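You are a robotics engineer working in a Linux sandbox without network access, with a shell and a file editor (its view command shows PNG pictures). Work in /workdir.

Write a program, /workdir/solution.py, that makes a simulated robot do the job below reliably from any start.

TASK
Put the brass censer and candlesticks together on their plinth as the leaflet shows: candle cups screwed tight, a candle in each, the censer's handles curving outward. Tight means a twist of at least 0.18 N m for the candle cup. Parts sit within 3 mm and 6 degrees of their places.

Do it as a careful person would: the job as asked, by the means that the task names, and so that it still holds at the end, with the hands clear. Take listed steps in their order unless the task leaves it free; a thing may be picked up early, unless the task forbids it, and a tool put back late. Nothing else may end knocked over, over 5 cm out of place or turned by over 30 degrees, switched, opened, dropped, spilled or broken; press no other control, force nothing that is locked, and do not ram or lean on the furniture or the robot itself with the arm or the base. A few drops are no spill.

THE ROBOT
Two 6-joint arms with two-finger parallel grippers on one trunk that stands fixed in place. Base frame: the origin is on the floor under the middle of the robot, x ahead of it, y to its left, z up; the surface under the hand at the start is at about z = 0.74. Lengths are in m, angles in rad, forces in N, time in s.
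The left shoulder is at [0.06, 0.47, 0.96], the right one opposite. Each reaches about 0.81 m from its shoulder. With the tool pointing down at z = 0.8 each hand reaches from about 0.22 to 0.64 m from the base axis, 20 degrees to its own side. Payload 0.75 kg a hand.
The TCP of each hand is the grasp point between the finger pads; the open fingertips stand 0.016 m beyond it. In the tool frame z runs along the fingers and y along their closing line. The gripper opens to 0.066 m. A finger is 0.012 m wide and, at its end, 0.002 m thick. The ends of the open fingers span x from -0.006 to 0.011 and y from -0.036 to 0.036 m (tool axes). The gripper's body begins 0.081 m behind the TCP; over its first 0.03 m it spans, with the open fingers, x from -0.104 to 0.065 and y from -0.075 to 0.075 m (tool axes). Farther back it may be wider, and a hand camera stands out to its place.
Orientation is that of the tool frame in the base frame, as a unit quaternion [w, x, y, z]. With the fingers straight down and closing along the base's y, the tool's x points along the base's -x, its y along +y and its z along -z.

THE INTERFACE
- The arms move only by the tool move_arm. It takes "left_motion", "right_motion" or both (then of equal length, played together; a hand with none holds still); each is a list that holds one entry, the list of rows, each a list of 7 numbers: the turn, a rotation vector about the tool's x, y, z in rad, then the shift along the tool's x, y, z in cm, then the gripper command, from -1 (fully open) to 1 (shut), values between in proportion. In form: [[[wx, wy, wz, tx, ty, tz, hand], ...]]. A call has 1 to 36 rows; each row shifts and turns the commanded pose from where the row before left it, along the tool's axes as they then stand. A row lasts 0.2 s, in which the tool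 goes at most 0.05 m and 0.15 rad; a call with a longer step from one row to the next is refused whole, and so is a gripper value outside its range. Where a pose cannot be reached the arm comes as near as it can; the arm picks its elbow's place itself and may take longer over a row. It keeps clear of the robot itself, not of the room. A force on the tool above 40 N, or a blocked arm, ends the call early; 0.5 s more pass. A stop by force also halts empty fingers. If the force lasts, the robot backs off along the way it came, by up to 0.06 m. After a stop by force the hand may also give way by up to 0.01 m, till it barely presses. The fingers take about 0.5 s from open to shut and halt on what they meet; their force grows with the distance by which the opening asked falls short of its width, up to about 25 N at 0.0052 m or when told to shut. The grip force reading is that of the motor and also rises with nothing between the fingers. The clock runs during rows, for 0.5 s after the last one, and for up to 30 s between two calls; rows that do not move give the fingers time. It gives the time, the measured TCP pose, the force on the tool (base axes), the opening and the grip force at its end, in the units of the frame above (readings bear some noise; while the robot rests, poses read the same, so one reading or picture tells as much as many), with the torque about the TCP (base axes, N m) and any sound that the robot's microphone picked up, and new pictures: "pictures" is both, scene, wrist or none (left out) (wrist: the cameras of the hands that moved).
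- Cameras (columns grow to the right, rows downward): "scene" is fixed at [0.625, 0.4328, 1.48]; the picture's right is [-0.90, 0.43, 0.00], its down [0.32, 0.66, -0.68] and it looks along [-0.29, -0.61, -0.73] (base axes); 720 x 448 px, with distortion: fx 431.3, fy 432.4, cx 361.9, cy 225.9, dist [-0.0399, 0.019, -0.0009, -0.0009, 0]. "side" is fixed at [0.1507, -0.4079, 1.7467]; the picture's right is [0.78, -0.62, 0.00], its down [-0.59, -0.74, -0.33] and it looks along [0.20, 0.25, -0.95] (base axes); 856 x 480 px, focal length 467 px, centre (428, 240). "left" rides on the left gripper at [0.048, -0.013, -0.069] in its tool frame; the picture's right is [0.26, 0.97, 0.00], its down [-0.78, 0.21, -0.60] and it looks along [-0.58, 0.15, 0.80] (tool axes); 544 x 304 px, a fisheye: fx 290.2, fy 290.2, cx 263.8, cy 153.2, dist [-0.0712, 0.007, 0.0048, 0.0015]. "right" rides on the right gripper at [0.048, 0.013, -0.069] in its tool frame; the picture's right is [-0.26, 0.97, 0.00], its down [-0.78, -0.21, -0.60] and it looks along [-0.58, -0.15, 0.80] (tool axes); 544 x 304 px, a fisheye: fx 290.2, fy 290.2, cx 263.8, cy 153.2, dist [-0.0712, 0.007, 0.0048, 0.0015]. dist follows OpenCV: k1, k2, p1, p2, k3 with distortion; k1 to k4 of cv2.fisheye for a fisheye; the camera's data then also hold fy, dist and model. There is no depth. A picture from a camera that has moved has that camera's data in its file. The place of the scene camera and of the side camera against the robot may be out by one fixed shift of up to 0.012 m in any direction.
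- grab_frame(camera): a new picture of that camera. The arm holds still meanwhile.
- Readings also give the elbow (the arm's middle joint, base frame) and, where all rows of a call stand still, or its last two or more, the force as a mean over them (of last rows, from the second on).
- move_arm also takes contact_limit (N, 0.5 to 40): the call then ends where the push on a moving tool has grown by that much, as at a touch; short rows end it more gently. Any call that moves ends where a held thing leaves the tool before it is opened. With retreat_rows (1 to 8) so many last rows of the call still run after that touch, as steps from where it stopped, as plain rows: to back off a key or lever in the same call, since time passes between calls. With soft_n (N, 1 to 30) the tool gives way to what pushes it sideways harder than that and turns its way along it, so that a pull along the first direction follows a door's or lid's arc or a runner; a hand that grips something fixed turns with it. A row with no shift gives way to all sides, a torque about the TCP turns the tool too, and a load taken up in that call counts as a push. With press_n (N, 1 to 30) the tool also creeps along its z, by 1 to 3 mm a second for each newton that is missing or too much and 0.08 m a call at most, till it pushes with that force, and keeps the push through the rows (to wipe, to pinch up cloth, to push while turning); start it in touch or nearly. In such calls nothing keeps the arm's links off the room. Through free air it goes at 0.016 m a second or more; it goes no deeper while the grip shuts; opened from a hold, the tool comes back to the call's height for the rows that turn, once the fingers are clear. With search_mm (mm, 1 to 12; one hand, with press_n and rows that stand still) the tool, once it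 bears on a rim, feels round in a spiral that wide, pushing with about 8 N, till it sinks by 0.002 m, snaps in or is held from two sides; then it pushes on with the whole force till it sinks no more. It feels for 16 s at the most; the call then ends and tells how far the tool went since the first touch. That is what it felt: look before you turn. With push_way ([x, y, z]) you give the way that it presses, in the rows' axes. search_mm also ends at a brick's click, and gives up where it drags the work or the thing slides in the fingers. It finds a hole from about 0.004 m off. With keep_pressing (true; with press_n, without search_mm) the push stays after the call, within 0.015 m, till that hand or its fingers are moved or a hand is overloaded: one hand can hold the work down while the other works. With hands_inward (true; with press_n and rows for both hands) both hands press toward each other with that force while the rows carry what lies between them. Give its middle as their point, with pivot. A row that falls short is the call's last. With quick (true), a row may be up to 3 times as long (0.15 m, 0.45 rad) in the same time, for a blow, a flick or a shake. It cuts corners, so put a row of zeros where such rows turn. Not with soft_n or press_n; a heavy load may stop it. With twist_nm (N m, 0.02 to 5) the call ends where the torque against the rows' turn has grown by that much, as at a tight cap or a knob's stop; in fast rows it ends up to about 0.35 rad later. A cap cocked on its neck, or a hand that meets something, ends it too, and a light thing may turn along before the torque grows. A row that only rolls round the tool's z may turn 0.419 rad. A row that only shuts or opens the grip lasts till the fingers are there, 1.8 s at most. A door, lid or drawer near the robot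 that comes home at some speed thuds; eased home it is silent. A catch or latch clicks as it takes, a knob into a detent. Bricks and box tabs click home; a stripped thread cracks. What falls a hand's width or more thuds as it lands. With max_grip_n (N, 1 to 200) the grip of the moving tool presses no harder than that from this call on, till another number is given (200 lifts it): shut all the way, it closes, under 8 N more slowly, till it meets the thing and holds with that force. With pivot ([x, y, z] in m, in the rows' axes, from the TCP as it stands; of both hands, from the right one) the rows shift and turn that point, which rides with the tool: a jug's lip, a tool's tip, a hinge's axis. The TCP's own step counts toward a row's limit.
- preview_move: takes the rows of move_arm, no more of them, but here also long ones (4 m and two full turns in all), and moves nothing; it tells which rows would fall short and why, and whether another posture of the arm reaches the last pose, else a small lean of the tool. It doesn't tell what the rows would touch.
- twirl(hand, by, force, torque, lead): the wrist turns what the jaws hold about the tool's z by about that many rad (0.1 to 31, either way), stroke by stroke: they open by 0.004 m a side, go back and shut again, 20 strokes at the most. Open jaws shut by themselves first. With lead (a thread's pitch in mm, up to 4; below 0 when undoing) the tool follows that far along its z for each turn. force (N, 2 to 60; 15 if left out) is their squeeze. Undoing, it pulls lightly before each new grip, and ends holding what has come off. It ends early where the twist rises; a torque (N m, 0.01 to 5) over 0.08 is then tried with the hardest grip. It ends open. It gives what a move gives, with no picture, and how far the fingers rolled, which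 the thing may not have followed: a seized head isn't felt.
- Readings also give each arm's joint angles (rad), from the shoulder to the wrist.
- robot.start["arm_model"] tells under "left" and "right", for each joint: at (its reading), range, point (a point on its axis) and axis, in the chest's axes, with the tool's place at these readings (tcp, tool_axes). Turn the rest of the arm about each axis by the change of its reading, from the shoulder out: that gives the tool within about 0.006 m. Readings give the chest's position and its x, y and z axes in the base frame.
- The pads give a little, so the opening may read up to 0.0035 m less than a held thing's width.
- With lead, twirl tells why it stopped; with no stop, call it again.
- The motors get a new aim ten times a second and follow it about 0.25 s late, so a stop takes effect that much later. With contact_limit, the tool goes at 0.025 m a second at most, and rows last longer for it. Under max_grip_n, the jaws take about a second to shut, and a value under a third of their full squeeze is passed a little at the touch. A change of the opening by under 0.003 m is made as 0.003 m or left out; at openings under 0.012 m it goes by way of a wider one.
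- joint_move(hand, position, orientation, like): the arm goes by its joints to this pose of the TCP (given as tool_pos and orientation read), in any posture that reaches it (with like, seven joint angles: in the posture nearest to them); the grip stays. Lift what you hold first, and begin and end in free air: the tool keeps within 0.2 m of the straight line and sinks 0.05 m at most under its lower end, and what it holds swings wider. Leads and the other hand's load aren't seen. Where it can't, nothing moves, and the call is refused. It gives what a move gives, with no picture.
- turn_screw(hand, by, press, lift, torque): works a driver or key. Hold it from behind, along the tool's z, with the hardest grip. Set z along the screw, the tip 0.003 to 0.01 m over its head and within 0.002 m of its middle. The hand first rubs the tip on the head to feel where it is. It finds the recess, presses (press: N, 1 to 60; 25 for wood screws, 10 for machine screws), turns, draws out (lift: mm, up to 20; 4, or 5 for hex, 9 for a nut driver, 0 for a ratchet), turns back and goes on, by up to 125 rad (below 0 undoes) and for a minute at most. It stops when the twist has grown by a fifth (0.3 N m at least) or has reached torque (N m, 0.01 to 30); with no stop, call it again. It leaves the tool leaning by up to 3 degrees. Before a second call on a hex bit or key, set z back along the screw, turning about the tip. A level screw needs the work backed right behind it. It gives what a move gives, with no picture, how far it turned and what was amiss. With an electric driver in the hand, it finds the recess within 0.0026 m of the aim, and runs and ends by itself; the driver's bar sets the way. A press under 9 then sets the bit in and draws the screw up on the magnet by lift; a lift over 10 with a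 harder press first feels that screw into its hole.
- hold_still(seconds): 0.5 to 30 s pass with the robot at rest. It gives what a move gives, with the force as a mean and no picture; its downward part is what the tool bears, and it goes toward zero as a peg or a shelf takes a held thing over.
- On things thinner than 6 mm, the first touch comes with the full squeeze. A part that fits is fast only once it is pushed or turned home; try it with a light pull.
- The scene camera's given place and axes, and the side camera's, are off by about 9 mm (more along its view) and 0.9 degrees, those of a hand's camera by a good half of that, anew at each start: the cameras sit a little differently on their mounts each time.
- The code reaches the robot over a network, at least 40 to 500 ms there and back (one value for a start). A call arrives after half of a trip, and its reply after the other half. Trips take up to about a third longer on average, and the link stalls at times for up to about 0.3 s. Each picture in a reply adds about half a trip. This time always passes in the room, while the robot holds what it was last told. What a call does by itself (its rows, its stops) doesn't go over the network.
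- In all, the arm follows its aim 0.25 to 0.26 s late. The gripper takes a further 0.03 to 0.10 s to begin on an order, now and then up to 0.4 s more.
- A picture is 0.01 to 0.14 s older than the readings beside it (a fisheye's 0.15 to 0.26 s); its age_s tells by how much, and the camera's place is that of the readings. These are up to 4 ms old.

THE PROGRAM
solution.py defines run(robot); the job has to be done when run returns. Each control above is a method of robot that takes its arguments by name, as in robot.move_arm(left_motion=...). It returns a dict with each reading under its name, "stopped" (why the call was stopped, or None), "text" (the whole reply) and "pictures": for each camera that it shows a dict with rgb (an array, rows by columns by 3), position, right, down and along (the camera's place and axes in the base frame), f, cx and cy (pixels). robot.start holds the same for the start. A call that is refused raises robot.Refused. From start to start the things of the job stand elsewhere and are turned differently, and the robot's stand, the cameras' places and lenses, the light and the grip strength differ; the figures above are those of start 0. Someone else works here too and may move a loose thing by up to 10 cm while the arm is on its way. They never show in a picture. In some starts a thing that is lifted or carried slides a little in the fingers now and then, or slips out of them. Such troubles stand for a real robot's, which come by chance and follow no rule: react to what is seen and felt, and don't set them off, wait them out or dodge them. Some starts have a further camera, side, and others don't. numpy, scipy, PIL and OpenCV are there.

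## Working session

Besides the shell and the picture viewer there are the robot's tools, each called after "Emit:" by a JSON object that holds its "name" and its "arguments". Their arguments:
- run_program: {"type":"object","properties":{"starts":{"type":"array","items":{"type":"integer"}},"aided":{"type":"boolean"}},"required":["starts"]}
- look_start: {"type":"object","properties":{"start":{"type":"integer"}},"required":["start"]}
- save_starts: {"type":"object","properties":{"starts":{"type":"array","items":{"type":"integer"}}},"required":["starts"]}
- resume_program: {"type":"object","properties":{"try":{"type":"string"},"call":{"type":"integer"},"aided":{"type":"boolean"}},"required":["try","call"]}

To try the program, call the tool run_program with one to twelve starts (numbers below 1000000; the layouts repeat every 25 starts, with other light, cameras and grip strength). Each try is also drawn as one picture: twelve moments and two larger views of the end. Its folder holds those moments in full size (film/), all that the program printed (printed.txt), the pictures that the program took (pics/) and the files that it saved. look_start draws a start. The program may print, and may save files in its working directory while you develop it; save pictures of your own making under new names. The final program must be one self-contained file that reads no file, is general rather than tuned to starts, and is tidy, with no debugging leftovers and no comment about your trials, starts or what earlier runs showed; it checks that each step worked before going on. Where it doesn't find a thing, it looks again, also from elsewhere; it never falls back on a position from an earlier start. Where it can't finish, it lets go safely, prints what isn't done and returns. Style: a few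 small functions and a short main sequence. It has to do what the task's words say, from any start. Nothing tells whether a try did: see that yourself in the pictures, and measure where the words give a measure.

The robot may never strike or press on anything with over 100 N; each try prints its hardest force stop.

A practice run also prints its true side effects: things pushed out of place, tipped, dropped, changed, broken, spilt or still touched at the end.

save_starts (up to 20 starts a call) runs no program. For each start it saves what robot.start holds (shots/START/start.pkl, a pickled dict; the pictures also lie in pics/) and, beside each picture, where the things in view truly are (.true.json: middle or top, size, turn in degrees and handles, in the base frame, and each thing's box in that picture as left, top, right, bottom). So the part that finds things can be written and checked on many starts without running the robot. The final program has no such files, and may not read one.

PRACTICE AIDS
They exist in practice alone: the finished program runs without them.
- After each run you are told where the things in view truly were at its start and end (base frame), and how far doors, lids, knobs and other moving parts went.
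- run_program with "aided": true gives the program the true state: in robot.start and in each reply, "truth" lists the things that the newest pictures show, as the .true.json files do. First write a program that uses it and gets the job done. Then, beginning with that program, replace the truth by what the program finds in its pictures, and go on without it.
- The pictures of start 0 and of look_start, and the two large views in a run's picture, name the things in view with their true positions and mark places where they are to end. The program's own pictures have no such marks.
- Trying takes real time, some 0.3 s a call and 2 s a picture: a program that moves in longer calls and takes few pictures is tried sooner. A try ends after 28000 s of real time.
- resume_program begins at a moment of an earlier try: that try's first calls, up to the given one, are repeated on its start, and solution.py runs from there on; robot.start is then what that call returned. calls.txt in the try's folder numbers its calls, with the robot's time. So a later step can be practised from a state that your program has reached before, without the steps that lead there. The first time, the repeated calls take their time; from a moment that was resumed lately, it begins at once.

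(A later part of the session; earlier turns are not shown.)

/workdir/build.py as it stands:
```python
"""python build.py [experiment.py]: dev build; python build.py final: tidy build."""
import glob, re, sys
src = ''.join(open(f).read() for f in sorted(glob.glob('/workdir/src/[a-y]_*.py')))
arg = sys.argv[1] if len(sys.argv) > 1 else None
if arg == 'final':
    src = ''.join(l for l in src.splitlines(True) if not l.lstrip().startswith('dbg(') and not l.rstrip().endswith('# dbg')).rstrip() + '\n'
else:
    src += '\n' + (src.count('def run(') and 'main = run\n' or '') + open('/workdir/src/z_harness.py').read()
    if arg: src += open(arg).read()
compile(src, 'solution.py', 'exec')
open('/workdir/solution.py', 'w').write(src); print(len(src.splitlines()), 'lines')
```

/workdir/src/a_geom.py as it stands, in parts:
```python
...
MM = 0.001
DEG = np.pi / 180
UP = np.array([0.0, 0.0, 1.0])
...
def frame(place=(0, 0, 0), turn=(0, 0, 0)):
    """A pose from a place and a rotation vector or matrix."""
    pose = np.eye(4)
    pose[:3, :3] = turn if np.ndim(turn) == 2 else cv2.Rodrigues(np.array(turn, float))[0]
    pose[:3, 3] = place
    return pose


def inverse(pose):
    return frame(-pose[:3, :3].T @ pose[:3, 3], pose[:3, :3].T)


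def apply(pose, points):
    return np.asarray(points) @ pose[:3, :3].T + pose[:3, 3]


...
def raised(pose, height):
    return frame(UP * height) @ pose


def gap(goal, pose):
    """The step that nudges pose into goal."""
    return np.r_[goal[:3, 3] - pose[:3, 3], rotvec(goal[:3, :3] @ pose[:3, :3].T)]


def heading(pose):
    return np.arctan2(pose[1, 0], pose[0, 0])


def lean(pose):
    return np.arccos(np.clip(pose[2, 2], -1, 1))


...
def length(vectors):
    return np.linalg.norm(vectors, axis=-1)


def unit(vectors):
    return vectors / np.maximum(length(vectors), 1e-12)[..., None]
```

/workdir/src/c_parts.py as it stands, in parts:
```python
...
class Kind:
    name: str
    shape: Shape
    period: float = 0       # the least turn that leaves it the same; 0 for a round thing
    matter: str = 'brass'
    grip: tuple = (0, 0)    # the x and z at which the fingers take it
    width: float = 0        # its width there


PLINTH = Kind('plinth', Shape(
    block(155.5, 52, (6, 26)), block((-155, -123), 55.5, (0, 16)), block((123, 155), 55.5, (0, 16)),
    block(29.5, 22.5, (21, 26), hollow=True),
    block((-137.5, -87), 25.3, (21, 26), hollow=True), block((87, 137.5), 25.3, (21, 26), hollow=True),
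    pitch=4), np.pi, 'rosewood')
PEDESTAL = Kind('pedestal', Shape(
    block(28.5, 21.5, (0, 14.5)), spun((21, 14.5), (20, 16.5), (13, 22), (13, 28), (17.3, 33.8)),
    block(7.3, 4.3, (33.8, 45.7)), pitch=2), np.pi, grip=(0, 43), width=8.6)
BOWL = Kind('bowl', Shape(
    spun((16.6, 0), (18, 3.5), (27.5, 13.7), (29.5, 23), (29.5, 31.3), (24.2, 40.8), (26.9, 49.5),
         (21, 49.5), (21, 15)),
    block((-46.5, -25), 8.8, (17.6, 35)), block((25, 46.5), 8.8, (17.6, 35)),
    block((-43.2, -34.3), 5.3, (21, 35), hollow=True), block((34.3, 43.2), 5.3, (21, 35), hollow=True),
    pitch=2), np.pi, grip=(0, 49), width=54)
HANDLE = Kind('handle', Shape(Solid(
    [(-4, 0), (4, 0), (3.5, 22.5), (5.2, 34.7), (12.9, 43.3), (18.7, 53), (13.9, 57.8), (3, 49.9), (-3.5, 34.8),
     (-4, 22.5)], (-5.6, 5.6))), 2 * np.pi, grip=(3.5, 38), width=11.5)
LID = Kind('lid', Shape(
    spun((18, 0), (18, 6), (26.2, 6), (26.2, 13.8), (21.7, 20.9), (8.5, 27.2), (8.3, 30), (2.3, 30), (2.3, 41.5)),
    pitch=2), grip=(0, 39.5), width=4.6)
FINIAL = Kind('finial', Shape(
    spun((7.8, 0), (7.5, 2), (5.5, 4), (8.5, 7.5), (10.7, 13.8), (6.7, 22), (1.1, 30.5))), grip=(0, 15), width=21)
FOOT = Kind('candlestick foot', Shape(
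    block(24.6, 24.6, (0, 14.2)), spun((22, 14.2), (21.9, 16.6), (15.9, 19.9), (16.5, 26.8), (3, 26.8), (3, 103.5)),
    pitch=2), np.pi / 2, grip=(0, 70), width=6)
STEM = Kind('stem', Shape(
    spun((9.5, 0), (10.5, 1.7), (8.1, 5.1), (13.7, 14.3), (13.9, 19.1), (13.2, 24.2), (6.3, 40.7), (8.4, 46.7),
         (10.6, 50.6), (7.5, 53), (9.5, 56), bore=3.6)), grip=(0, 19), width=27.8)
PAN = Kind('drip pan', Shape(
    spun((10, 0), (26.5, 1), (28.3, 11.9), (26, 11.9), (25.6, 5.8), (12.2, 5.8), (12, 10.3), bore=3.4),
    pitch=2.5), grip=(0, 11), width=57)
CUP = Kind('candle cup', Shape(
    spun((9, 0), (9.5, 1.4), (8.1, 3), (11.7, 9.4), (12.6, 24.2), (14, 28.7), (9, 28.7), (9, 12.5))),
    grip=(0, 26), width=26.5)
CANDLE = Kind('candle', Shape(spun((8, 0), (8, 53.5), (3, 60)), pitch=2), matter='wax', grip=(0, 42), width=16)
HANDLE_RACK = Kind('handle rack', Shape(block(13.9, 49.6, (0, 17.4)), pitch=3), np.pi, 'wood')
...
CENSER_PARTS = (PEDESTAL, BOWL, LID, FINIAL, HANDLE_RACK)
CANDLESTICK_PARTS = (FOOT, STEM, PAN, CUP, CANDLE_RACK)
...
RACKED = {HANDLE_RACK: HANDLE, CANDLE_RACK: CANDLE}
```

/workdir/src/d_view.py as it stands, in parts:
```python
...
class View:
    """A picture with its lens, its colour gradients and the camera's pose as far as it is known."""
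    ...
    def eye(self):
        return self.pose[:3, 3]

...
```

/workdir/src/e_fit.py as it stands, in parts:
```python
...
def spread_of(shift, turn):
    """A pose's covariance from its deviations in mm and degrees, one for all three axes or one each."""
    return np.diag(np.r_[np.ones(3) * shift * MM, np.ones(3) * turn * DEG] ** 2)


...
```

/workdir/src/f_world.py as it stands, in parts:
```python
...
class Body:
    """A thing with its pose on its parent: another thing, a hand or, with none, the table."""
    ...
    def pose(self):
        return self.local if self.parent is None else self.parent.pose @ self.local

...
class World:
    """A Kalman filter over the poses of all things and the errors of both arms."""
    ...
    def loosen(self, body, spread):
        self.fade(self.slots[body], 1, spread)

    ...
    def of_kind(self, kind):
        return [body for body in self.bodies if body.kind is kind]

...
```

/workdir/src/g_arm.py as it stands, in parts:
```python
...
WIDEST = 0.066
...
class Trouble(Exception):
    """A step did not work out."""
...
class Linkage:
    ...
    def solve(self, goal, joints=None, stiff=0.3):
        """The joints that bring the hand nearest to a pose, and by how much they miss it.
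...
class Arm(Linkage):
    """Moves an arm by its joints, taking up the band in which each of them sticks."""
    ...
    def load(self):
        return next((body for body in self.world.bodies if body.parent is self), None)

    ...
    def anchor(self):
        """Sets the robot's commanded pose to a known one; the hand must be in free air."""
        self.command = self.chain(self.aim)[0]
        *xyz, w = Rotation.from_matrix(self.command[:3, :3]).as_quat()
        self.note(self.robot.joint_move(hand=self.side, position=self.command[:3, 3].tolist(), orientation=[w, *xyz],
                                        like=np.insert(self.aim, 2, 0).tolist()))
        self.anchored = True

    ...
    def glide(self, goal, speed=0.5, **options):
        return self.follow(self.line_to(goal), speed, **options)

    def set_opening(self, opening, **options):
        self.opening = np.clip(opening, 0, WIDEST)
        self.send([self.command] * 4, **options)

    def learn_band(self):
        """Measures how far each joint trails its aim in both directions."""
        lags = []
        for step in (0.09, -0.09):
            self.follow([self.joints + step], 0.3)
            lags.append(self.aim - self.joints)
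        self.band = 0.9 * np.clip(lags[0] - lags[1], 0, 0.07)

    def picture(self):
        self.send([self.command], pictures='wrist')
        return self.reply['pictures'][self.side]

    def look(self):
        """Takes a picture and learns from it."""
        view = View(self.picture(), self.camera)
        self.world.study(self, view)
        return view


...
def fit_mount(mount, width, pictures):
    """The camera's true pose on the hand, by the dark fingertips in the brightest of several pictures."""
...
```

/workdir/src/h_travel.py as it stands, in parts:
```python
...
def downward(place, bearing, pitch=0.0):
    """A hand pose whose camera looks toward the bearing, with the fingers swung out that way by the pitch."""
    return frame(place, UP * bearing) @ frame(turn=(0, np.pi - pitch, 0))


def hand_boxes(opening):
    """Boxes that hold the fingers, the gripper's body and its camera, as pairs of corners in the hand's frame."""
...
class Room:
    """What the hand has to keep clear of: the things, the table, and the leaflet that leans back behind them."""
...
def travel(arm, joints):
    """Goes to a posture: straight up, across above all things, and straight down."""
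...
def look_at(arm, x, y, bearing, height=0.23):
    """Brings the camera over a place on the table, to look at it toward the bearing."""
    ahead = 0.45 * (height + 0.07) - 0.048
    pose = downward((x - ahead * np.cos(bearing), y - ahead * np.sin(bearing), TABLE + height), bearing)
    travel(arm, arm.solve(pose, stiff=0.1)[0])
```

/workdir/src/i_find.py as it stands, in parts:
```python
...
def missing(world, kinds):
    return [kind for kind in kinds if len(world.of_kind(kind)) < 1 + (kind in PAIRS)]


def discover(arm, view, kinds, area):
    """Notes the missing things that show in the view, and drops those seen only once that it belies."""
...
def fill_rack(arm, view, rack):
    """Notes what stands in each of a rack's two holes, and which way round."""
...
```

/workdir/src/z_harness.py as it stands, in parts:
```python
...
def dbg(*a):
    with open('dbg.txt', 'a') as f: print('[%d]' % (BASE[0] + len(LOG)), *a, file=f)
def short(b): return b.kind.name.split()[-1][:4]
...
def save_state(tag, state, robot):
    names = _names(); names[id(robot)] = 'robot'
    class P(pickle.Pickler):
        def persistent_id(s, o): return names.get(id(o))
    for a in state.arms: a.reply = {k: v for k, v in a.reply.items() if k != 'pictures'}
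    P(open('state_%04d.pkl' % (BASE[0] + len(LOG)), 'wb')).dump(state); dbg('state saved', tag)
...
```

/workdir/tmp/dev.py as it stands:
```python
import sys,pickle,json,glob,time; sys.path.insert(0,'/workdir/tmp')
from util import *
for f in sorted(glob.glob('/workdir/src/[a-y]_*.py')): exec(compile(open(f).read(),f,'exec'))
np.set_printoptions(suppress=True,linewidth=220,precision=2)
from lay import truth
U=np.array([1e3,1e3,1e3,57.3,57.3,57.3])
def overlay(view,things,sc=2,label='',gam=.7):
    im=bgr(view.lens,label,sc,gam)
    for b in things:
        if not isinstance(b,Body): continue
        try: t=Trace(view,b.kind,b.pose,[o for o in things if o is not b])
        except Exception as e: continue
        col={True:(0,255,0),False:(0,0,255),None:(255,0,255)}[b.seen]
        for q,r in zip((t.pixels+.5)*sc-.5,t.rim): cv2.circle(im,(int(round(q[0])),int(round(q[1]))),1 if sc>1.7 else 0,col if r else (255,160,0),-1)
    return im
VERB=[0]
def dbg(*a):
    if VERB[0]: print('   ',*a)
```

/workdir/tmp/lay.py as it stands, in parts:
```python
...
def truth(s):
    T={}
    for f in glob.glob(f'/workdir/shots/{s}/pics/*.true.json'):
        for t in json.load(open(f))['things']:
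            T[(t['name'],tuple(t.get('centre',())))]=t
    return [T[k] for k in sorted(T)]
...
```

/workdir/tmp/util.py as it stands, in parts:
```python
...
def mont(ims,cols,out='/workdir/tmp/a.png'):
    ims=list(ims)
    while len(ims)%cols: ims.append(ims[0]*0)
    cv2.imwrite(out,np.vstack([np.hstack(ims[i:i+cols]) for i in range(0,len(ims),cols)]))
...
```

View /workdir/start0/pics/000_scene.png

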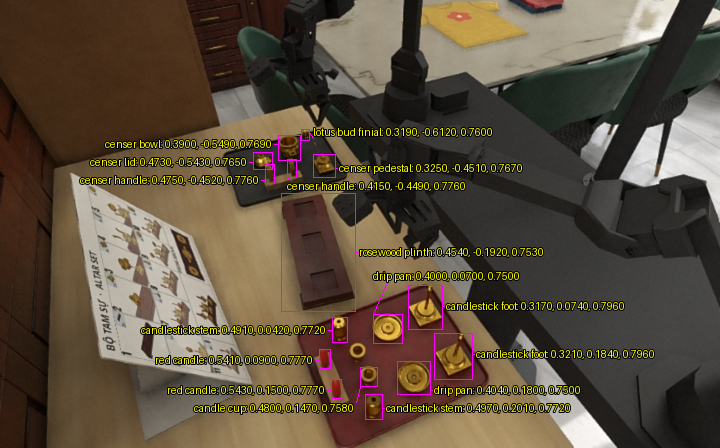

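```bash
cd /workdir; cat tmp/util.py tmp/lay.py; python -c "
import sys; sys.path.insert(0,'tmp')
from lay import truth
for t in truth(0): print(t)
" | cut -c1-260; ls runs/010_start1; cat runs/010_start1/dbg.txt | head -50
```

```text
import pickle,cv2,numpy as np
def mont(ims,cols,out='/workdir/tmp/a.png'):
    ims=list(ims)
    while len(ims)%cols: ims.append(ims[0]*0)
    cv2.imwrite(out,np.vstack([np.hstack(ims[i:i+cols]) for i in range(0,len(ims),cols)]))
def bgr(p,label='',sc=1,gam=1):
    im=np.ascontiguousarray(p['rgb'][...,::-1])
    if gam!=1: im=(255*(im/255.)**gam).astype(np.uint8)
    if sc!=1: im=cv2.resize(im,None,fx=sc,fy=sc,interpolation=cv2.INTER_CUBIC if sc>1 else cv2.INTER_AREA)
    cv2.putText(im,str(label),(3,14),0,0.5,(0,255,255)); return im
def crop(p,cx,cy,w=70,sc=5,gam=0.7,label=''):
    im=cv2.getRectSubPix(np.ascontiguousarray(p['rgb'][...,::-1]),(2*w,2*w),(cx-.5,cy-.5))
    im=(255*(im/255.)**gam).astype(np.uint8)
    im=cv2.resize(im,(400,400),interpolation=cv2.INTER_CUBIC)
    cv2.putText(im,str(label),(3,14),0,0.5,(0,255,255)); return im
def proj(p,X):
    R=np.array([p['right'],p['down'],p['along']]);c=(X-p['position'])@R.T
    r=np.hypot(c[:,0],c[:,1]);th=np.arctan2(r,c[:,2]);k=p['dist']
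    d=th*(1+k[0]*th**2+k[1]*th**4+k[2]*th**6+k[3]*th**8)
    return c[:,:2]*(d/r)[:,None]*[p['f'],p['fy']]+[p['cx'],p['cy']]
def ortho(p,c,half=0.04,n=400,gam=.7,label='',hz=None):
    c=np.array(c,float);d=c-p['position'];d[2]=0;d/=np.linalg.norm(d);e=np.array([d[1],-d[0],0])
    a,b=np.meshgrid(np.linspace(-half,half,n),np.linspace(2*half-.01,-.01,n))
    X=c+a.reshape(-1,1)*e+b.reshape(-1,1)*[0,0,1]
    u=proj(p,X).astype(np.float32).reshape(n,n,2)
    im=cv2.remap(np.ascontiguousarray(p['rgb'][...,::-1]),u[...,0],u[...,1],cv2.INTER_CUBIC)
    im=(255*(im/255.)**gam).astype(np.uint8);s=n/(2*half*100)
    for i in np.arange(0,2*half*100+1):
        for j in np.arange(0,2*half*100+1): cv2.circle(im,(int(i*s),int(j*s)),1,(255,255,0),-1)
    cv2.putText(im,str(label),(3,14),0,0.5,(0,255,255)); return im
import json,glob,pickle,numpy as np,cv2
def truth(s):
    T={}
    for f in glob.glob(f'/workdir/shots/{s}/pics/*.true.json'):
        for t in json.load(open(f))['things']:
            T[(t['name'],tuple(t.get('centre',())))]=t
    return [T[k] for k in sorted(T)]
if __name__=='__main__':
  ims=[]
  for s in range(25):
    d=pickle.load(open(f'/workdir/shots/{s}/start.pkl','rb'))
    T=truth(s)
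    print(s,' '.join(f"{t['name'].split()[-1][:4]}({t['centre'][0]:.3f},{t['centre'][1]:.3f},{t['yaw']:.0f})" for t in T if t['name'].split()[-1] in('plinth','bowl','lid','pedestal','finial','cup','handle')), T[-1]['foot_top_z'], d['left_tool_pos'],d['right_tool_pos'],d['chest position'])
    im=np.full((250,550,3),255,np.uint8)
    P=lambda x,y:(int((0.35-y)*500),int((0.68-x)*500))
    for t in T:
        a=np.radians(t['yaw']);R=np.array([[np.cos(a),-np.sin(a)],[np.sin(a),np.cos(a)]])
        c=np.array([[1,1],[1,-1],[-1,-1],[-1,1]])*np.array(t['size'][:2])/2@R.T+t['centre'][:2]
        cv2.polylines(im,[np.int32([P(*p) for p in c])],True,(0,0,0))
        cv2.putText(im,t['name'].split()[-1][:3],P(*t['centre'][:2]),0,0.35,(0,0,255))
    cv2.putText(im,str(s),(5,15),0,0.5,(255,0,0)); im[0]=0; im[:,0]=0
    ims.append(im)
  ims+= [ims[0]*0]*2
  cv2.imwrite('/workdir/tmp/a.png',np.vstack([np.hstack(ims[i*3:i*3+3]) for i in range(9)]))
  print(set((t['name'],tuple(t['size'])) for s in range(40) for t in truth(s)))
{'name': 'candle cup', 'centre': [0.48, 0.147, 0.758], 'size': [0.026, 0.026, 0.029], 'yaw': -92.0, 'tilt': 0, 'foot_top_z': [0.744, 0.773], 'box': [310, 138, 335, 170]}
{'name': 'candlestick foot', 'centre': [0.317, 0.074, 0.796], 'size': [0.05, 0.05, 0.104], 'yaw': -92.0, 'tilt': 0, 'foot_top_z': [0.744, 0.848], 'box': [267, -31, 338, 32]}
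{'name': 'candlestick foot', 'centre': [0.321, 0.184, 0.796], 'size': [0.05, 0.05, 0.104], 'yaw': -92.0, 'tilt': 0, 'foot_top_z': [0.744, 0.848], 'box': [360, 4, 448, 72]}
{'name': 'candlestick stem', 'centre': [0.491, 0.042, 0.772], 'size': [0.028, 0.028, 0.056], 'yaw': -92.0, 'tilt': 0, 'foot_top_z': [0.744, 0.8], 'box': [219, 131, 245, 177]}
{'name': 'candlestick stem', 'centre': [0.497, 0.201, 0.772], 'size': [0.028, 0.028, 0.056], 'yaw': -92.0, 'tilt': 0, 'foot_top_z': [0.744, 0.8], 'box': [342, 156, 360, 197]}
{'name': 'censer bowl', 'centre': [0.39, -0.549, 0.769], 'size': [0.094, 0.06, 0.05], 'yaw': -93.0, 'tilt': 0, 'foot_top_z': [0.744, 0.794]}
{'name': 'censer handle', 'centre': [0.415, -0.449, 0.776], 'size': [0.023, 0.012, 0.059], 'yaw': -93.0, 'tilt': 2, 'foot_top_z': [0.746, 0.806]}
{'name': 'censer handle', 'centre': [0.475, -0.452, 0.776], 'size': [0.023, 0.012, 0.059], 'yaw': -93.0, 'tilt': 2, 'foot_top_z': [0.746, 0.806]}
{'name': 'censer lid', 'centre': [0.473, -0.543, 0.765], 'size': [0.053, 0.053, 0.042], 'yaw': -48.0, 'tilt': 0, 'foot_top_z': [0.744, 0.786]}
{'name': 'censer pedestal', 'centre': [0.325, -0.451, 0.767], 'size': [0.058, 0.044, 0.046], 'yaw': -93.0, 'tilt': 0, 'foot_top_z': [0.744, 0.79]}
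{'name': 'drip pan', 'centre': [0.4, 0.07, 0.75], 'size': [0.058, 0.058, 0.012], 'yaw': -92.0, 'tilt': 0, 'foot_top_z': [0.744, 0.756], 'box': [246, 47, 306, 102]}
{'name': 'drip pan', 'centre': [0.404, 0.18, 0.75], 'size': [0.058, 0.058, 0.012], 'yaw': -92.0, 'tilt': 0, 'foot_top_z': [0.744, 0.756], 'box': [340, 74, 391, 125]}
{'name': 'lotus bud finial', 'centre': [0.319, -0.612, 0.76], 'size': [0.021, 0.021, 0.032], 'yaw': 78.0, 'tilt': 0, 'foot_top_z': [0.744, 0.776]}
{'name': 'red candle', 'centre': [0.541, 0.09, 0.777], 'size': [0.016, 0.016, 0.06], 'yaw': -92.0, 'tilt': 0, 'foot_top_z': [0.747, 0.807], 'box': [256, 179, 272, 217]}
{'name': 'red candle', 'centre': [0.543, 0.15, 0.777], 'size': [0.016, 0.016, 0.06], 'yaw': -92.0, 'tilt': 0, 'foot_top_z': [0.747, 0.807], 'box': [300, 187, 319, 223]}
{'name': 'rosewood plinth', 'centre': [0.454, -0.192, 0.753], 'size': [0.314, 0.112, 0.026], 'yaw': -100.0, 'tilt': 0, 'foot_top_z': [0.74, 0.766], 'box': [-37, -38, 192, 136]}
calls.txt
dbg.txt
film
film.png
log.pkl
pics
printed.txt
solution.py
survey.pkl
[2] travel height 0.970
[7] [ 0.9 27.9 11.7  7.2  5.4  3.6]
[7] travel height 1.009
[11] [ 2.7 24.3 15.3  7.2  7.2  1.8]
[11] travel height 0.970
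[14] right 0.36 -0.2 0 [ 0.91 -0.01  1.89  0.    1.26  0.9 ] [ 2.46 -1.18  0.84  4.17 -0.28  6.46]
[14] travel height 0.970
[17] right 0.44 -0.2 80 [ 0.47  0.2   1.61  0.01  1.32 -0.93] [ -0.66  -2.7  -14.05   1.33   2.41   1.88]
[17] travel height 0.970
[20] right 0.48 -0.22 -10 [0.67 0.26 1.53 0.   1.35 0.85] [ -0.68 -29.99 -12.32   4.18  -4.21  -0.36]
[20] travel height 0.970
[23] right 0.42 -0.25 -80 [0.72 0.37 1.36 0.   1.41 2.12] [  4.42  -3.06 -14.93  -2.71   4.61   8.31]
[23] travel height 0.970
[26] right 0.4 -0.53 -90 [ 0.08 -0.01  1.9   0.    1.26  1.65] [ -4.42 -35.42   4.38   5.21  -5.8  -10.73]
[26] travel height 0.970
[30] right 0.42 -0.56 90 [-0.46  0.17  1.65 -0.    1.31 -2.04] [  2.56   3.27 -14.15  -0.23   3.01   6.51]
[30] travel height 0.972
[33] right 0.45 -0.56 0 [-0.29 -0.09  1.98 -0.    1.25 -0.29] [  0.78 -26.94  -1.04  -2.39  -2.79  -6.6 ]
[33] travel height 0.970
[37] right 0.32 -0.56 170 [-0.31  0.05  1.82  0.02  1.28  2.98] [ 0.59  0.72 -2.62  0.25 -1.4   3.86]
[37] travel height 0.970
[40] travel height 0.970
[43] left 0.4 -0.06 -70 [ 0.97  0.75  0.72  0.01  1.67 -0.27] [  1.18 -37.56  -5.52  -0.36  -0.64   0.28]
[43] travel height 0.970
[46] left 0.37 0.1 0 [1.03 0.28 1.5  0.   1.36 1.03] [  2.68 -42.84  -9.14   5.72   3.62   1.9 ]
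[46] travel height 0.970
[49] left 0.44 0.1 -90 [ 0.64  0.42  1.28  0.    1.44 -0.93] [ -0.94  -5.06 -12.18  -3.2   -2.28  -2.47]
[49] travel height 0.972
[52] left 0.51 0.11 -10 [0.76 0.53 1.11 0.   1.51 0.59] [  2.18 -39.1    2.16   5.18  -5.74   4.86]
[52] travel height 0.970
[55] left 0.43 0.13 70 [0.89 0.72 0.78 0.   1.64 2.12] [  4.6   -7.07 -12.55  -5.71   7.71   2.96]
[55] travel height 0.970
[59] left 0.3 -0.03 -120 [ 0.98  0.56  1.04  0.    1.54 -1.11] [  1.06 -46.38 -12.76   2.5   -0.12  -2.5 ]
[59] travel height 0.970
```

```bash
cd /workdir; python - <<'E'
import re
p='src/c_parts.py'; s=open(p).read()
s=s.replace("""    width: float = 0        # its width there
""","""    width: float = 0        # its width there
    flats: bool = False     # whether the fingers have to close along its y
    seat: float = 0         # its height on the part that bears it
    entry: float = 0        # how far above its seat it first meets that part
""")
s=s.replace("np.pi, grip=(0, 43), width=8.6)","np.pi, grip=(0, 43), width=8.6, flats=True, seat=21, entry=5)")
s=s.replace("np.pi, grip=(0, 49), width=54)","np.pi, grip=(0, 49), width=54, seat=33.8, entry=12)")
s=s.replace("grip=(3.5, 38), width=11.5)","grip=(3.5, 40), width=11.5, flats=True, seat=21, entry=14)")
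s=s.replace("grip=(0, 39.5), width=4.6)","grip=(0, 39.5), width=4.6, seat=43.5, entry=6)")
s=s.replace("grip=(0, 15), width=21)","grip=(0, 15), width=21, seat=30, entry=11.5)")
s=s.replace("grip=(0, 70), width=6)","grip=(0, 85), width=6, seat=21, entry=5)")
s=s.replace("grip=(0, 19), width=27.8)","grip=(0, 19), width=27.8, seat=26.8, entry=77)")
s=s.replace("grip=(0, 11), width=57)","grip=(0, 11), width=57, seat=56, entry=21)")
s=s.replace("grip=(0, 26), width=26.5)","grip=(0, 26), width=26.5, seat=10.3, entry=10.7)")
s=s.replace("grip=(0, 42), width=16)","grip=(0, 42), width=16, seat=12.5, entry=16)")
open(p,'w').write(s)
E
cat > src/j_search.py <<'E'
@dataclass
class Ground:
    """A part of the table with the kinds that stand there and the places (x, y, bearing) to look at it from."""
    side: str
    kinds: tuple
    area: tuple
    lookouts: tuple


MIDDLE = Ground('right', (PLINTH,), ((0.17, 0.72), (-0.45, 0)),
                ((0.36, -0.2, 0), (0.44, -0.2, 80), (0.48, -0.22, -10), (0.42, -0.25, -80)))
DARK_TRAY = Ground('right', CENSER_PARTS, ((0.17, 0.72), (-0.78, -0.35)),
                   ((0.40, -0.53, -90), (0.42, -0.56, 90), (0.45, -0.56, 0), (0.32, -0.56, 170)))
RED_TRAY = Ground('left', CANDLESTICK_PARTS, ((0.17, 0.72), (-0.12, 0.36)),
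                  ((0.37, 0.1, 0), (0.44, 0.1, -90), (0.51, 0.11, -10), (0.43, 0.13, 70), (0.30, 0.05, -120)))


def park(arm):
    look_at(arm, 0.40, 0.3 if arm.side == 'left' else -0.42, 0)


def tune(arm):
    """Learns an arm's play and its camera's mount, and leaves it parked."""
    arm.anchor()
    park(arm)
    arm.learn_band()
    pictures = []
    for bearing in (50, -50, 0):
        look_at(arm, 0.40, 0.2 if arm.side == 'left' else -0.35, bearing * DEG)
        pictures.append(arm.picture())
    arm.mount, share = fit_mount(arm.mount, arm.width, pictures)
    dbg('tuned', arm.side, arm.band * 1000, share)
    park(arm)


def search(arm, ground, kinds):
    """Looks over a ground, from ever new places, until all of the kinds are found and seen twice."""
    world, draws = arm.world, np.random.default_rng(len(arm.world.slots))
    for rounds in range(3):
        for x, y, bearing in ground.lookouts + draws.normal(size=(len(ground.lookouts), 3)) * [0.02, 0.03, 25] * rounds:
            look_at(arm, x, y, bearing * DEG)
            discover(arm, arm.look(), kinds, ground.area)
            if not missing(world, kinds) and all(b.sightings > 1 for b in world.bodies if b.kind in kinds):
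                return
    if missing(world, kinds):
        raise Trouble('cannot find the ' + ', '.join(kind.name for kind in missing(world, kinds)))


def inspect_rack(arm, rack):
    """Looks along a rack from close by to note what stands in it."""
    for turn in sorted((90, -90, 60, -120), key=lambda turn: -np.cos(heading(rack.pose) + turn * DEG))[:3]:
        if missing(arm.world, [RACKED[rack.kind]]):
            look_at(arm, *rack.place[:2], heading(rack.pose) + turn * DEG, 0.15)
            fill_rack(arm, arm.look(), rack)


E
cat > src/k_handle.py <<'E'
# ---------------------------------------------------------------- picking and placing

def grasp_of(kind, turn, pitch):
    """The hand's pose in a part's frame."""
    pinch = np.array([0 if kind is CUP else 2.5, 0, 8]) * MM
    return downward(np.array([kind.grip[0], 0, kind.grip[1]]) * MM, turn, pitch) @ frame(-pinch)


def opening_for(kind):
    return min(WIDEST, (kind.width + 16) * MM)


def strain(arm, room, pose, kind):
    """How badly a hand pose suits for taking or leaving a part; under 1 is good, over 10 will not do."""
    joints, miss = arm.solve(pose)
    if miss > 1 * MM:
        return 20 + miss / MM
    miss = arm.solve(raised(pose, (kind.entry + 15) * MM), joints)[1]
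    clearance = min(room.clearance(raised(pose, lift), hand_boxes(opening_for(kind))) for lift in (0, 0.02))
    return (3 * miss / MM + 12 * np.exp(-clearance / (3 * MM)) + 4 * max(0, 0.7 - joints[2])
            + 0.03 * joints[5] ** 2 + 0.1 * abs(joints[3]))


def likenesses(kind, pose):
    """The poses in which a part looks the same as in this one."""
    return [pose @ frame(turn=UP * turn) for turn in np.arange(0, 2 * np.pi - 0.1, kind.period or 20 * DEG)]


def plan(arm, part, goals):
    """The grasp, and the one of the part's poses, that serve best to bring it there, with their strain."""
    room, kind, best = Room(arm.world, part), part.kind, (None, None, np.inf)
    for pitch in np.array([0, 10, 20, 30, 40]) * DEG:
        rated = {}

        def rate(pose):
            key = tuple(np.round(pose[:3].ravel(), 3))
            if key not in rated:
                rated[key] = strain(arm, room, pose, kind)
            return rated[key]

        for turn in np.arange(0, 360, 180 if kind.flats else 20 if kind is not FOOT else 15) * DEG:
            for grasp in [grasp_of(kind, turn, sign * pitch) for sign in ((1, -1) if pitch and kind.flats else (1,))]:
                if (first := rate(part.pose @ grasp) + 6 * pitch) < best[2]:
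                    best = min([best] + [(grasp, goal, first + rate(goal @ grasp)) for goal in goals],
                               key=lambda option: option[2])
        if best[2] < 6 * pitch + 1.5:
            break
    dbg('plan', arm.side, kind.name, 'pitch %.0f strain %.1f' % ((np.pi - lean(best[0])) / DEG, best[2]))
    return best


def move(arm, goal, speed=0.5):
    if not arm.glide(goal, speed):
        raise Trouble(f'the {arm.side} hand was stopped: {arm.reply["stopped"]}')


def gripped(part, hand):
    """A part's pose once the closing fingers have centred and squared it."""
    local, kind = inverse(hand) @ part.pose, part.kind
    pinch = np.array([kind.grip[0], 0, kind.grip[1]]) * MM
    axes = local[:3, :3]
    axes = frame(turn=np.cross(axes[:, 2], unit(axes[:, 2] * [1, 0, 1])))[:3, :3] @ axes
    if kind.flats:
        axes = frame(turn=np.cross(axes[:, 1], [0, np.sign(axes[1, 1]), 0]))[:3, :3] @ axes
    return hand @ frame(apply(local, pinch) * [1, 0, 1] - axes @ pinch, axes)


def pick(arm, part, grasp):
    """Takes a part and lifts it clear."""
    world, kind = arm.world, part.kind
    above = (kind.shape.high[2] - kind.grip[1] * MM) + 0.012
    arm.opening = opening_for(kind)
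    travel(arm, arm.solve(raised(part.pose @ grasp, above + 0.04), stiff=0.1)[0])
    for height in (above + 0.015, above / 2, 0):
        arm.look()
        if not part.seen:
            raise Trouble(f'the {kind.name} is not where it was')
        move(arm, raised(part.pose @ grasp, height), 0.3)
    arm.look()
    dbg('pick off', gap(part.pose @ grasp, arm.pose) * U)
    if length(gap(part.pose @ grasp, arm.pose)[:3]) > 1.5 * MM:
        move(arm, part.pose @ grasp, 0.2)
    hand = arm.pose
    arm.set_opening(0, max_grip_n=12 if kind is CANDLE else 200)
    dbg('closed', arm.width / MM, arm.reply[arm.side + '_finger_force'], gap(arm.pose, hand) * U)
    if not -4 < arm.width / MM - kind.width < 3:
        raise Trouble(f'the {kind.name} is not between the fingers')
    world.put(part, arm, gripped(part, arm.pose), spread_of(np.array([0.8, 0.5, 0.8]), np.array([1, 2, 2])))
    move(arm, raised(arm.pose, 0.03), 0.3)
    before = part.local
    arm.look()
    dbg('in hand', part.seen, gap(part.local, before) * U, arm.width / MM)


def place(arm, parent, seat):
    """Lowers what is in the hand onto its seat, a pose on the parent, and lets go of it there."""
    world, part = arm.world, arm.load
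    kind, entry = part.kind, part.kind.entry * MM if parent else 0

    def target(height=0.0):
        return raised((parent.pose if parent else np.eye(4)) @ seat, height)

    def hand(height):
        return target(height) @ inverse(part.local)

    back = frame(unit(hand(0)[:3, 0] * [1, 1, 0]) * 0.06)
    travel(arm, arm.solve(back @ hand(entry + 0.035), stiff=0.1)[0])
    world.loosen(part, spread_of(0.5, 1))
    arm.look()
    for height in (0.022, 0.010, 0.003):
        move(arm, hand(entry + height), 0.3)
        arm.look()
        dbg('hover off', gap(part.pose, target(entry + height)) * U)
    lag = arm.aim - arm.joints - arm.slack * arm.band / 2
    for height in np.r_[entry - 0.003, np.arange(entry - 0.02, 0.005, -0.02), -0.003]:
        move(arm, hand(height), 0.15)
        dbg('down %.0f' % (height / MM), gap(part.pose, target()) * U, arm.reply[arm.side + '_contact_force'])
    world.loosen(part, spread_of(0.5, 1))
    arm.look()
    dbg('seated', gap(part.pose, target()) * U)
    arm.aim, arm.slack = arm.joints + lag, np.zeros(6)
    arm.set_opening(opening_for(kind))
    world.put(part, parent, part.pose, spread_of(1, 1.5))
    arm.look()
    dbg('released', gap(part.pose, target()) * U)
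    move(arm, raised(arm.pose, kind.shape.high[2] - kind.grip[1] * MM + 0.035), 0.4)
    arm.look()
    dbg('left', part.seen, gap(part.pose, target()) * U)


E
cat > tmp/e2.py <<'E'
class St: pass
def main(robot):
    st=St();w=st.world=World();L,R=st.arms=[Arm(robot,w,s) for s in('left','right')]
    L.anchor();park(L);tune(R)
    search(R,MIDDLE,MIDDLE.kinds);search(R,DARK_TRAY,DARK_TRAY.kinds);inspect_rack(R,w.of_kind(HANDLE_RACK)[0])
    dbg([(short(b),(b.place*1000).round(),round(heading(b.pose)/DEG)) for b in w.bodies]);save_state('survey',st,robot)
    def put(part,parent,x=0,turn=0):
        k=part.kind;seat=frame(np.array([x,0,k.seat])*MM,UP*turn)
        g,goal,c=plan(R,part,likenesses(k,parent.pose@seat));seat=inverse(parent.pose)@goal
        pick(R,part,g);save_state('picked',st,robot);place(R,parent,seat);save_state(k.name,st,robot);return part
    one=lambda k:w.of_kind(k)[0]
    put(one(PEDESTAL),one(PLINTH));put(one(BOWL),one(PEDESTAL))
    park(R)
E
python build.py tmp/e2.py
```

```text
1283 lines
```

Emit:
{"name": "run_program", "arguments": {"starts": [0]}}

```text
start 0: the program ran to its end; ended at 237 s after 109 calls; force stops 0; side effects: none; picture: runs/011_start0/film.png
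truly, at the start (base frame, m): rosewood plinth middle [0.454, -0.192, 0.753], turned -100.0 degrees; candlestick foot middle [0.321, 0.184, 0.796], turned -92.0 degrees; candlestick stem middle [0.497, 0.201, 0.772], turned -92.0 degrees; drip pan middle [0.404, 0.18, 0.75], turned -92.0 degrees; red candle middle [0.543, 0.15, 0.777], turned -92.0 degrees; candlestick foot middle [0.317, 0.074, 0.796], turned -92.0 degrees; candlestick stem middle [0.491, 0.042, 0.772], turned -92.0 degrees; drip pan middle [0.4, 0.07, 0.75], turned -92.0 degrees; red candle middle [0.541, 0.09, 0.777], turned -92.0 degrees; censer pedestal middle [0.325, -0.451, 0.767], turned -93.0 degrees; censer bowl middle [0.39, -0.549, 0.769], turned -93.0 degrees; censer handle middle [0.415, -0.449, 0.776], turned -93.0 degrees; censer handle middle [0.475, -0.452, 0.776], turned -93.0 degrees; censer lid middle [0.473, -0.543, 0.765], turned -48.0 degrees; lotus bud finial middle [0.319, -0.612, 0.76], turned 78.0 degrees; candle cup middle [0.48, 0.147, 0.758], turned -92.0 degrees
truly, at the end (base frame, m): rosewood plinth middle [0.454, -0.192, 0.753], turned -100.0 degrees; candlestick foot middle [0.321, 0.184, 0.796], turned -92.0 degrees; candlestick stem middle [0.497, 0.201, 0.772], turned -92.0 degrees; drip pan middle [0.404, 0.18, 0.75], turned -92.0 degrees; red candle middle [0.543, 0.15, 0.777], turned -92.0 degrees; candlestick foot middle [0.317, 0.074, 0.796], turned -92.0 degrees; candlestick stem middle [0.491, 0.042, 0.772], turned -92.0 degrees; drip pan middle [0.4, 0.07, 0.75], turned -92.0 degrees; red candle middle [0.541, 0.09, 0.777], turned -92.0 degrees; censer pedestal middle [0.453, -0.192, 0.783], turned -100.0 degrees; censer bowl middle [0.454,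 -0.192, 0.819], turned -100.0 degrees; censer handle middle [0.415, -0.449, 0.776], turned -93.0 degrees; censer handle middle [0.475, -0.452, 0.776], turned -93.0 degrees; censer lid middle [0.474, -0.543, 0.765], turned -48.0 degrees; lotus bud finial middle [0.319, -0.612, 0.76], turned 78.0 degrees; candle cup middle [0.48, 0.147, 0.758], turned -92.0 degrees
real 170 s, cpu 7 s, calls 109
```

```bash
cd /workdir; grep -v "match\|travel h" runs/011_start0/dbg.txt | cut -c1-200
```

```text
[18] tuned right [ 7.2 21.6 13.5  3.6 10.8  0.9] 1.0
[23] look r [0. 0. 0. 0. 0. 0.] 
[26] look r [-2.9 -0.4  1.5  0.4 -0.2  0.6] 
[30] look r [0. 0. 0. 0. 0. 0.] 
[34] look r [ 4.4  0.8 -3.5  0.2  0.9 -0.3] 
[37] look r [ 2.5 -0.3 -1.4  0.2  0.6 -0.3] 
[41] look r [-0.4 -0.7 -0.1  0.   0.  -0.1] 
[45] look r [-0.  -0.8  0.1  0.   0.1  0.2] 
[45] rack handle [0.09 0.81]
[45] rack handle [0.08 0.84]
[45] [('plin', array([ 448., -189.,  740.]), 81), ('pede', array([ 322., -449.,  744.]), 88), ('fini', array([ 319., -609.,  743.]), 1), ('bowl', array([ 388., -546.,  744.]), 88), ('lid', array([ 471
[45] state saved survey
[45] plan right pedestal pitch 0 strain 0.1
[48] look r [ 2.2 -2.3  1.7  0.3  0.6  0.4] hand+80/92 hand+79/97
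[50] look r [-0.1  0.4  0.2 -0.1  0.1 -0. ] pede+73/85 hand+79/83 hand+75/86
[52] look r [-0.1  0.1  0.4 -0.2  0.1  0.1] pede+72/67 lid!47/93 hand+75/84 hand+72/69
[54] look r [-0.1  0.1  0.4 -0.2 -0.   0.1] pede+71/61 lid!43/88 hand+71/89 hand+68/61
[54] pick off [ 0.47  1.31 -1.26  0.46 -0.04  0.32]
[56] closed 9.799999999999999 25.4 [ 1.98  0.25  0.07  0.08 -0.41 -0.  ]
[58] look r [ 0.1 -0.5 -0.5  0.   0.2  0. ] pede+75/51 hand+80/84 hand+73/82
[58] in hand True [-1.75  0.11 -0.56 -0.87 -3.1  -0.87] 9.799999999999999
[58] state saved picked
[62] look r [-1.  -0.4 -0.6 -0.  -0.3  0. ] pede+74/38
[64] look r [-0.6  0.4 -0.1 -0.  -0.  -0.1] pede+74/40
[64] hover off [-3.65 -1.82 -0.97 -0.17  0.34 -0.03]
[66] look r [-3.1 -1.2  0.8 -0.3 -1.2 -0. ] plin+85/69 pede+73/21
[66] hover off [ 0.58 -1.12  0.98 -0.3  -1.38 -0.02]
[68] look r [ 0.7 -0.9 -1.2  0.1  0.3 -0.1] plin+86/92 pede+74/35
[68] hover off [-0.28 -0.61 -1.69 -0.19  0.51 -0.06]
[69] down 2 [-0.27  1.19  1.83  0.02 -0.09 -0.16] [8.6, 6.2, 6.2]
[70] down -3 [0.22 0.68 1.52 0.27 0.02 0.48] [-2.0, 1.5, 11.4]
[71] look r [-1.1 -0.7 -0.7 -0.1 -0.2 -0.2] plin+87/85 pede+73/21
[71] seated [-0.09 -0.14  0.78  0.61 -0.8   0.46]
[73] look r [-0.6 -0.2  0.1  0.  -0.2  0. ] plin+82/78 pede+70/53
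[73] released [-0.19 -1.47 -0.75 -0.03 -1.28  0.09]
[75] look r [-0.9 -0.3 -0.5  0.  -0.2  0. ] pede+72/77
[75] left True [-0.26 -1.46 -0.58 -0.09 -1.16  0.29]
[75] state saved pedestal
[75] plan right bowl pitch 0 strain 0.2
[79] look r [ 0.3  0.6 -0.7 -0.2  0.1 -0.1] hand+70/87
[81] look r [-0.   0.4  0.2 -0.1  0.1 -0.2] bowl+76/87 hand+71/91
[83] look r [ 0.1 -0.3  0.4 -0.1  0.1 -0. ] bowl+75/82 hand+77/96
[85] look r [-0.1 -0.3 -0.2  0.   0.1  0.1] bowl+74/86 hand+77/98
[85] pick off [-0.54 -1.11 -1.3  -0.12  0.24  0.05]
[87] closed 53.8 24.9 [ 0.5  -0.39  0.1  -0.11 -0.03 -0.  ]
[89] look r [-0.2  0.  -0.   0.1  0.2 -0.1] bowl+74/79
[89] in hand True [ 0.24 -0.07 -0.13  0.41 -0.31  0.22] 53.8
[89] state saved picked
[93] look r [ 1.7 -1.9 -0.5  0.6  0.3 -0. ] bowl+72/85 hand+83/96 hand+84/99
[95] look r [-0.4 -0.9 -0.5 -0.   0.1 -0.1] pede+74/95 bowl+73/81
[95] hover off [-0.41  0.05 -2.89  0.21  0.14  0.43]
[97] look r [ 0.  -0.1 -0.1  0.  -0.1  0.1] pede+76/93 bowl+76/75
[97] hover off [-1.01  1.93 -0.63  0.53 -0.17  0.7 ]
[99] look r [-0.1 -0.  -0.2  0.  -0.1 -0.1] pede+77/98 bowl+75/76
[99] hover off [ 1.78 -0.78  1.57  0.02 -0.38 -0.27]
[100] down 9 [-1.53 -0.47  8.13 -0.25 -0.11  0.15] [-0.5, -1.4, 0.9]
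[101] down -3 [ 1.25 -0.32  1.38  0.32  0.01 -0.22] [-0.4, -0.8, 8.1]
[102] look r [-0.4  0.2 -0.7 -0.1  0.1 -0. ] pede+79/79 bowl+76/79
[102] seated [ 0.1  -0.18 -0.25  0.42  1.13  0.11]
[104] look r [ 0.1  0.3 -0.4 -0.1  0.1  0. ] pede+76/75 bowl+75/83
[104] released [-0.08 -0.24 -0.2   0.78  0.99 -0.18]
[106] look r [ 0.  -0.3 -0.4 -0.1  0.  -0. ] pede+79/83 bowl+72/84
[106] left True [-0.12 -0.23 -0.3   0.89  1.03 -0.08]
[106] state saved bowl
```

```bash
cd /workdir; cat > tmp/lk.py <<'E'
# python tmp/lk.py run n1 n2 ... [-z] [-raw]: overlays of looks
from dev import *
KINDS={k.name:k for k in list(globals().values()) if isinstance(k,Kind)}
class H:
    hides=Arm.hides
def load_look(f):
    d=pickle.load(open(f,'rb'));d['lens']['rgb']=cv2.imdecode(d['png'],1);v=View(d['lens'],d['camera'])
    h=H();h.pose,h.width=d['hand'],d['width'];bs=[]
    for name,pose,seen,par,loc in d['bodies']:
        b=Body(KINDS[name]);b.local=pose;b.seen=seen;b.par=par;bs.append(b)
    return d,v,h,bs
if __name__=='__main__':
    run=glob.glob(f'/workdir/runs/{sys.argv[1]}*')[0];ims=[];z='-z' in sys.argv
    for n in sys.argv[2:]:
        if n[0]=='-': continue
        d,v,h,bs=load_look(f'{run}/look_{int(n):04d}.pkl')
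        sc=2.4 if z else 1.2
        for things in ([[]] if '-raw' in sys.argv else [[],[h]+bs] if '-both' in sys.argv else [[h]+bs]):
            im=overlay(v,things,sc,n)
            if z: im=np.ascontiguousarray(im[int(84*sc):int(84*sc)+527,int(165*sc):int(165*sc)+500]);cv2.putText(im,n,(3,14),0,.5,(0,255,255))
            ims.append(im)
    mont(ims,min(len(ims),3 if z else 2))
E
python tmp/lk.py 011 54 58 68 85 95 102 -z
```

```text
(no output)
```

View /workdir/tmp/a.png

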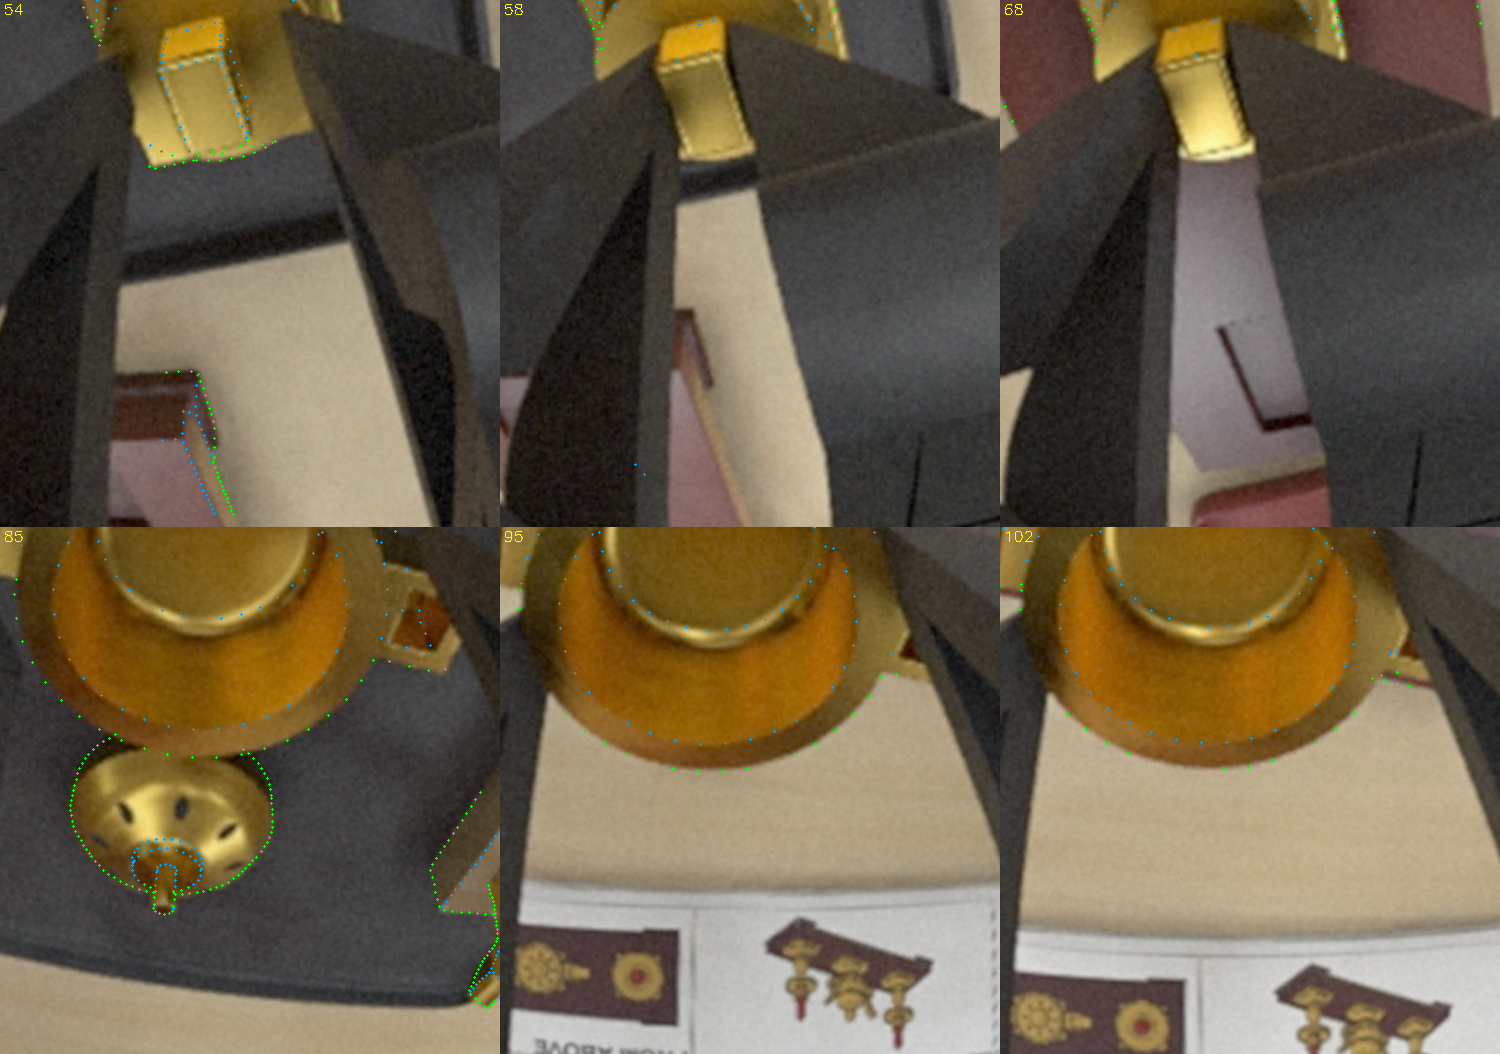

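```bash
cd /workdir; sed -i 's/im\[int(84\*sc):int(84\*sc)+527,int(165\*sc):int(165\*sc)+500\]/im[0:430,int(165*sc):int(165*sc)+500]/' tmp/lk.py; python tmp/lk.py 011 62 64 66 71 93 95 99 102
```

```text
(no output)
```

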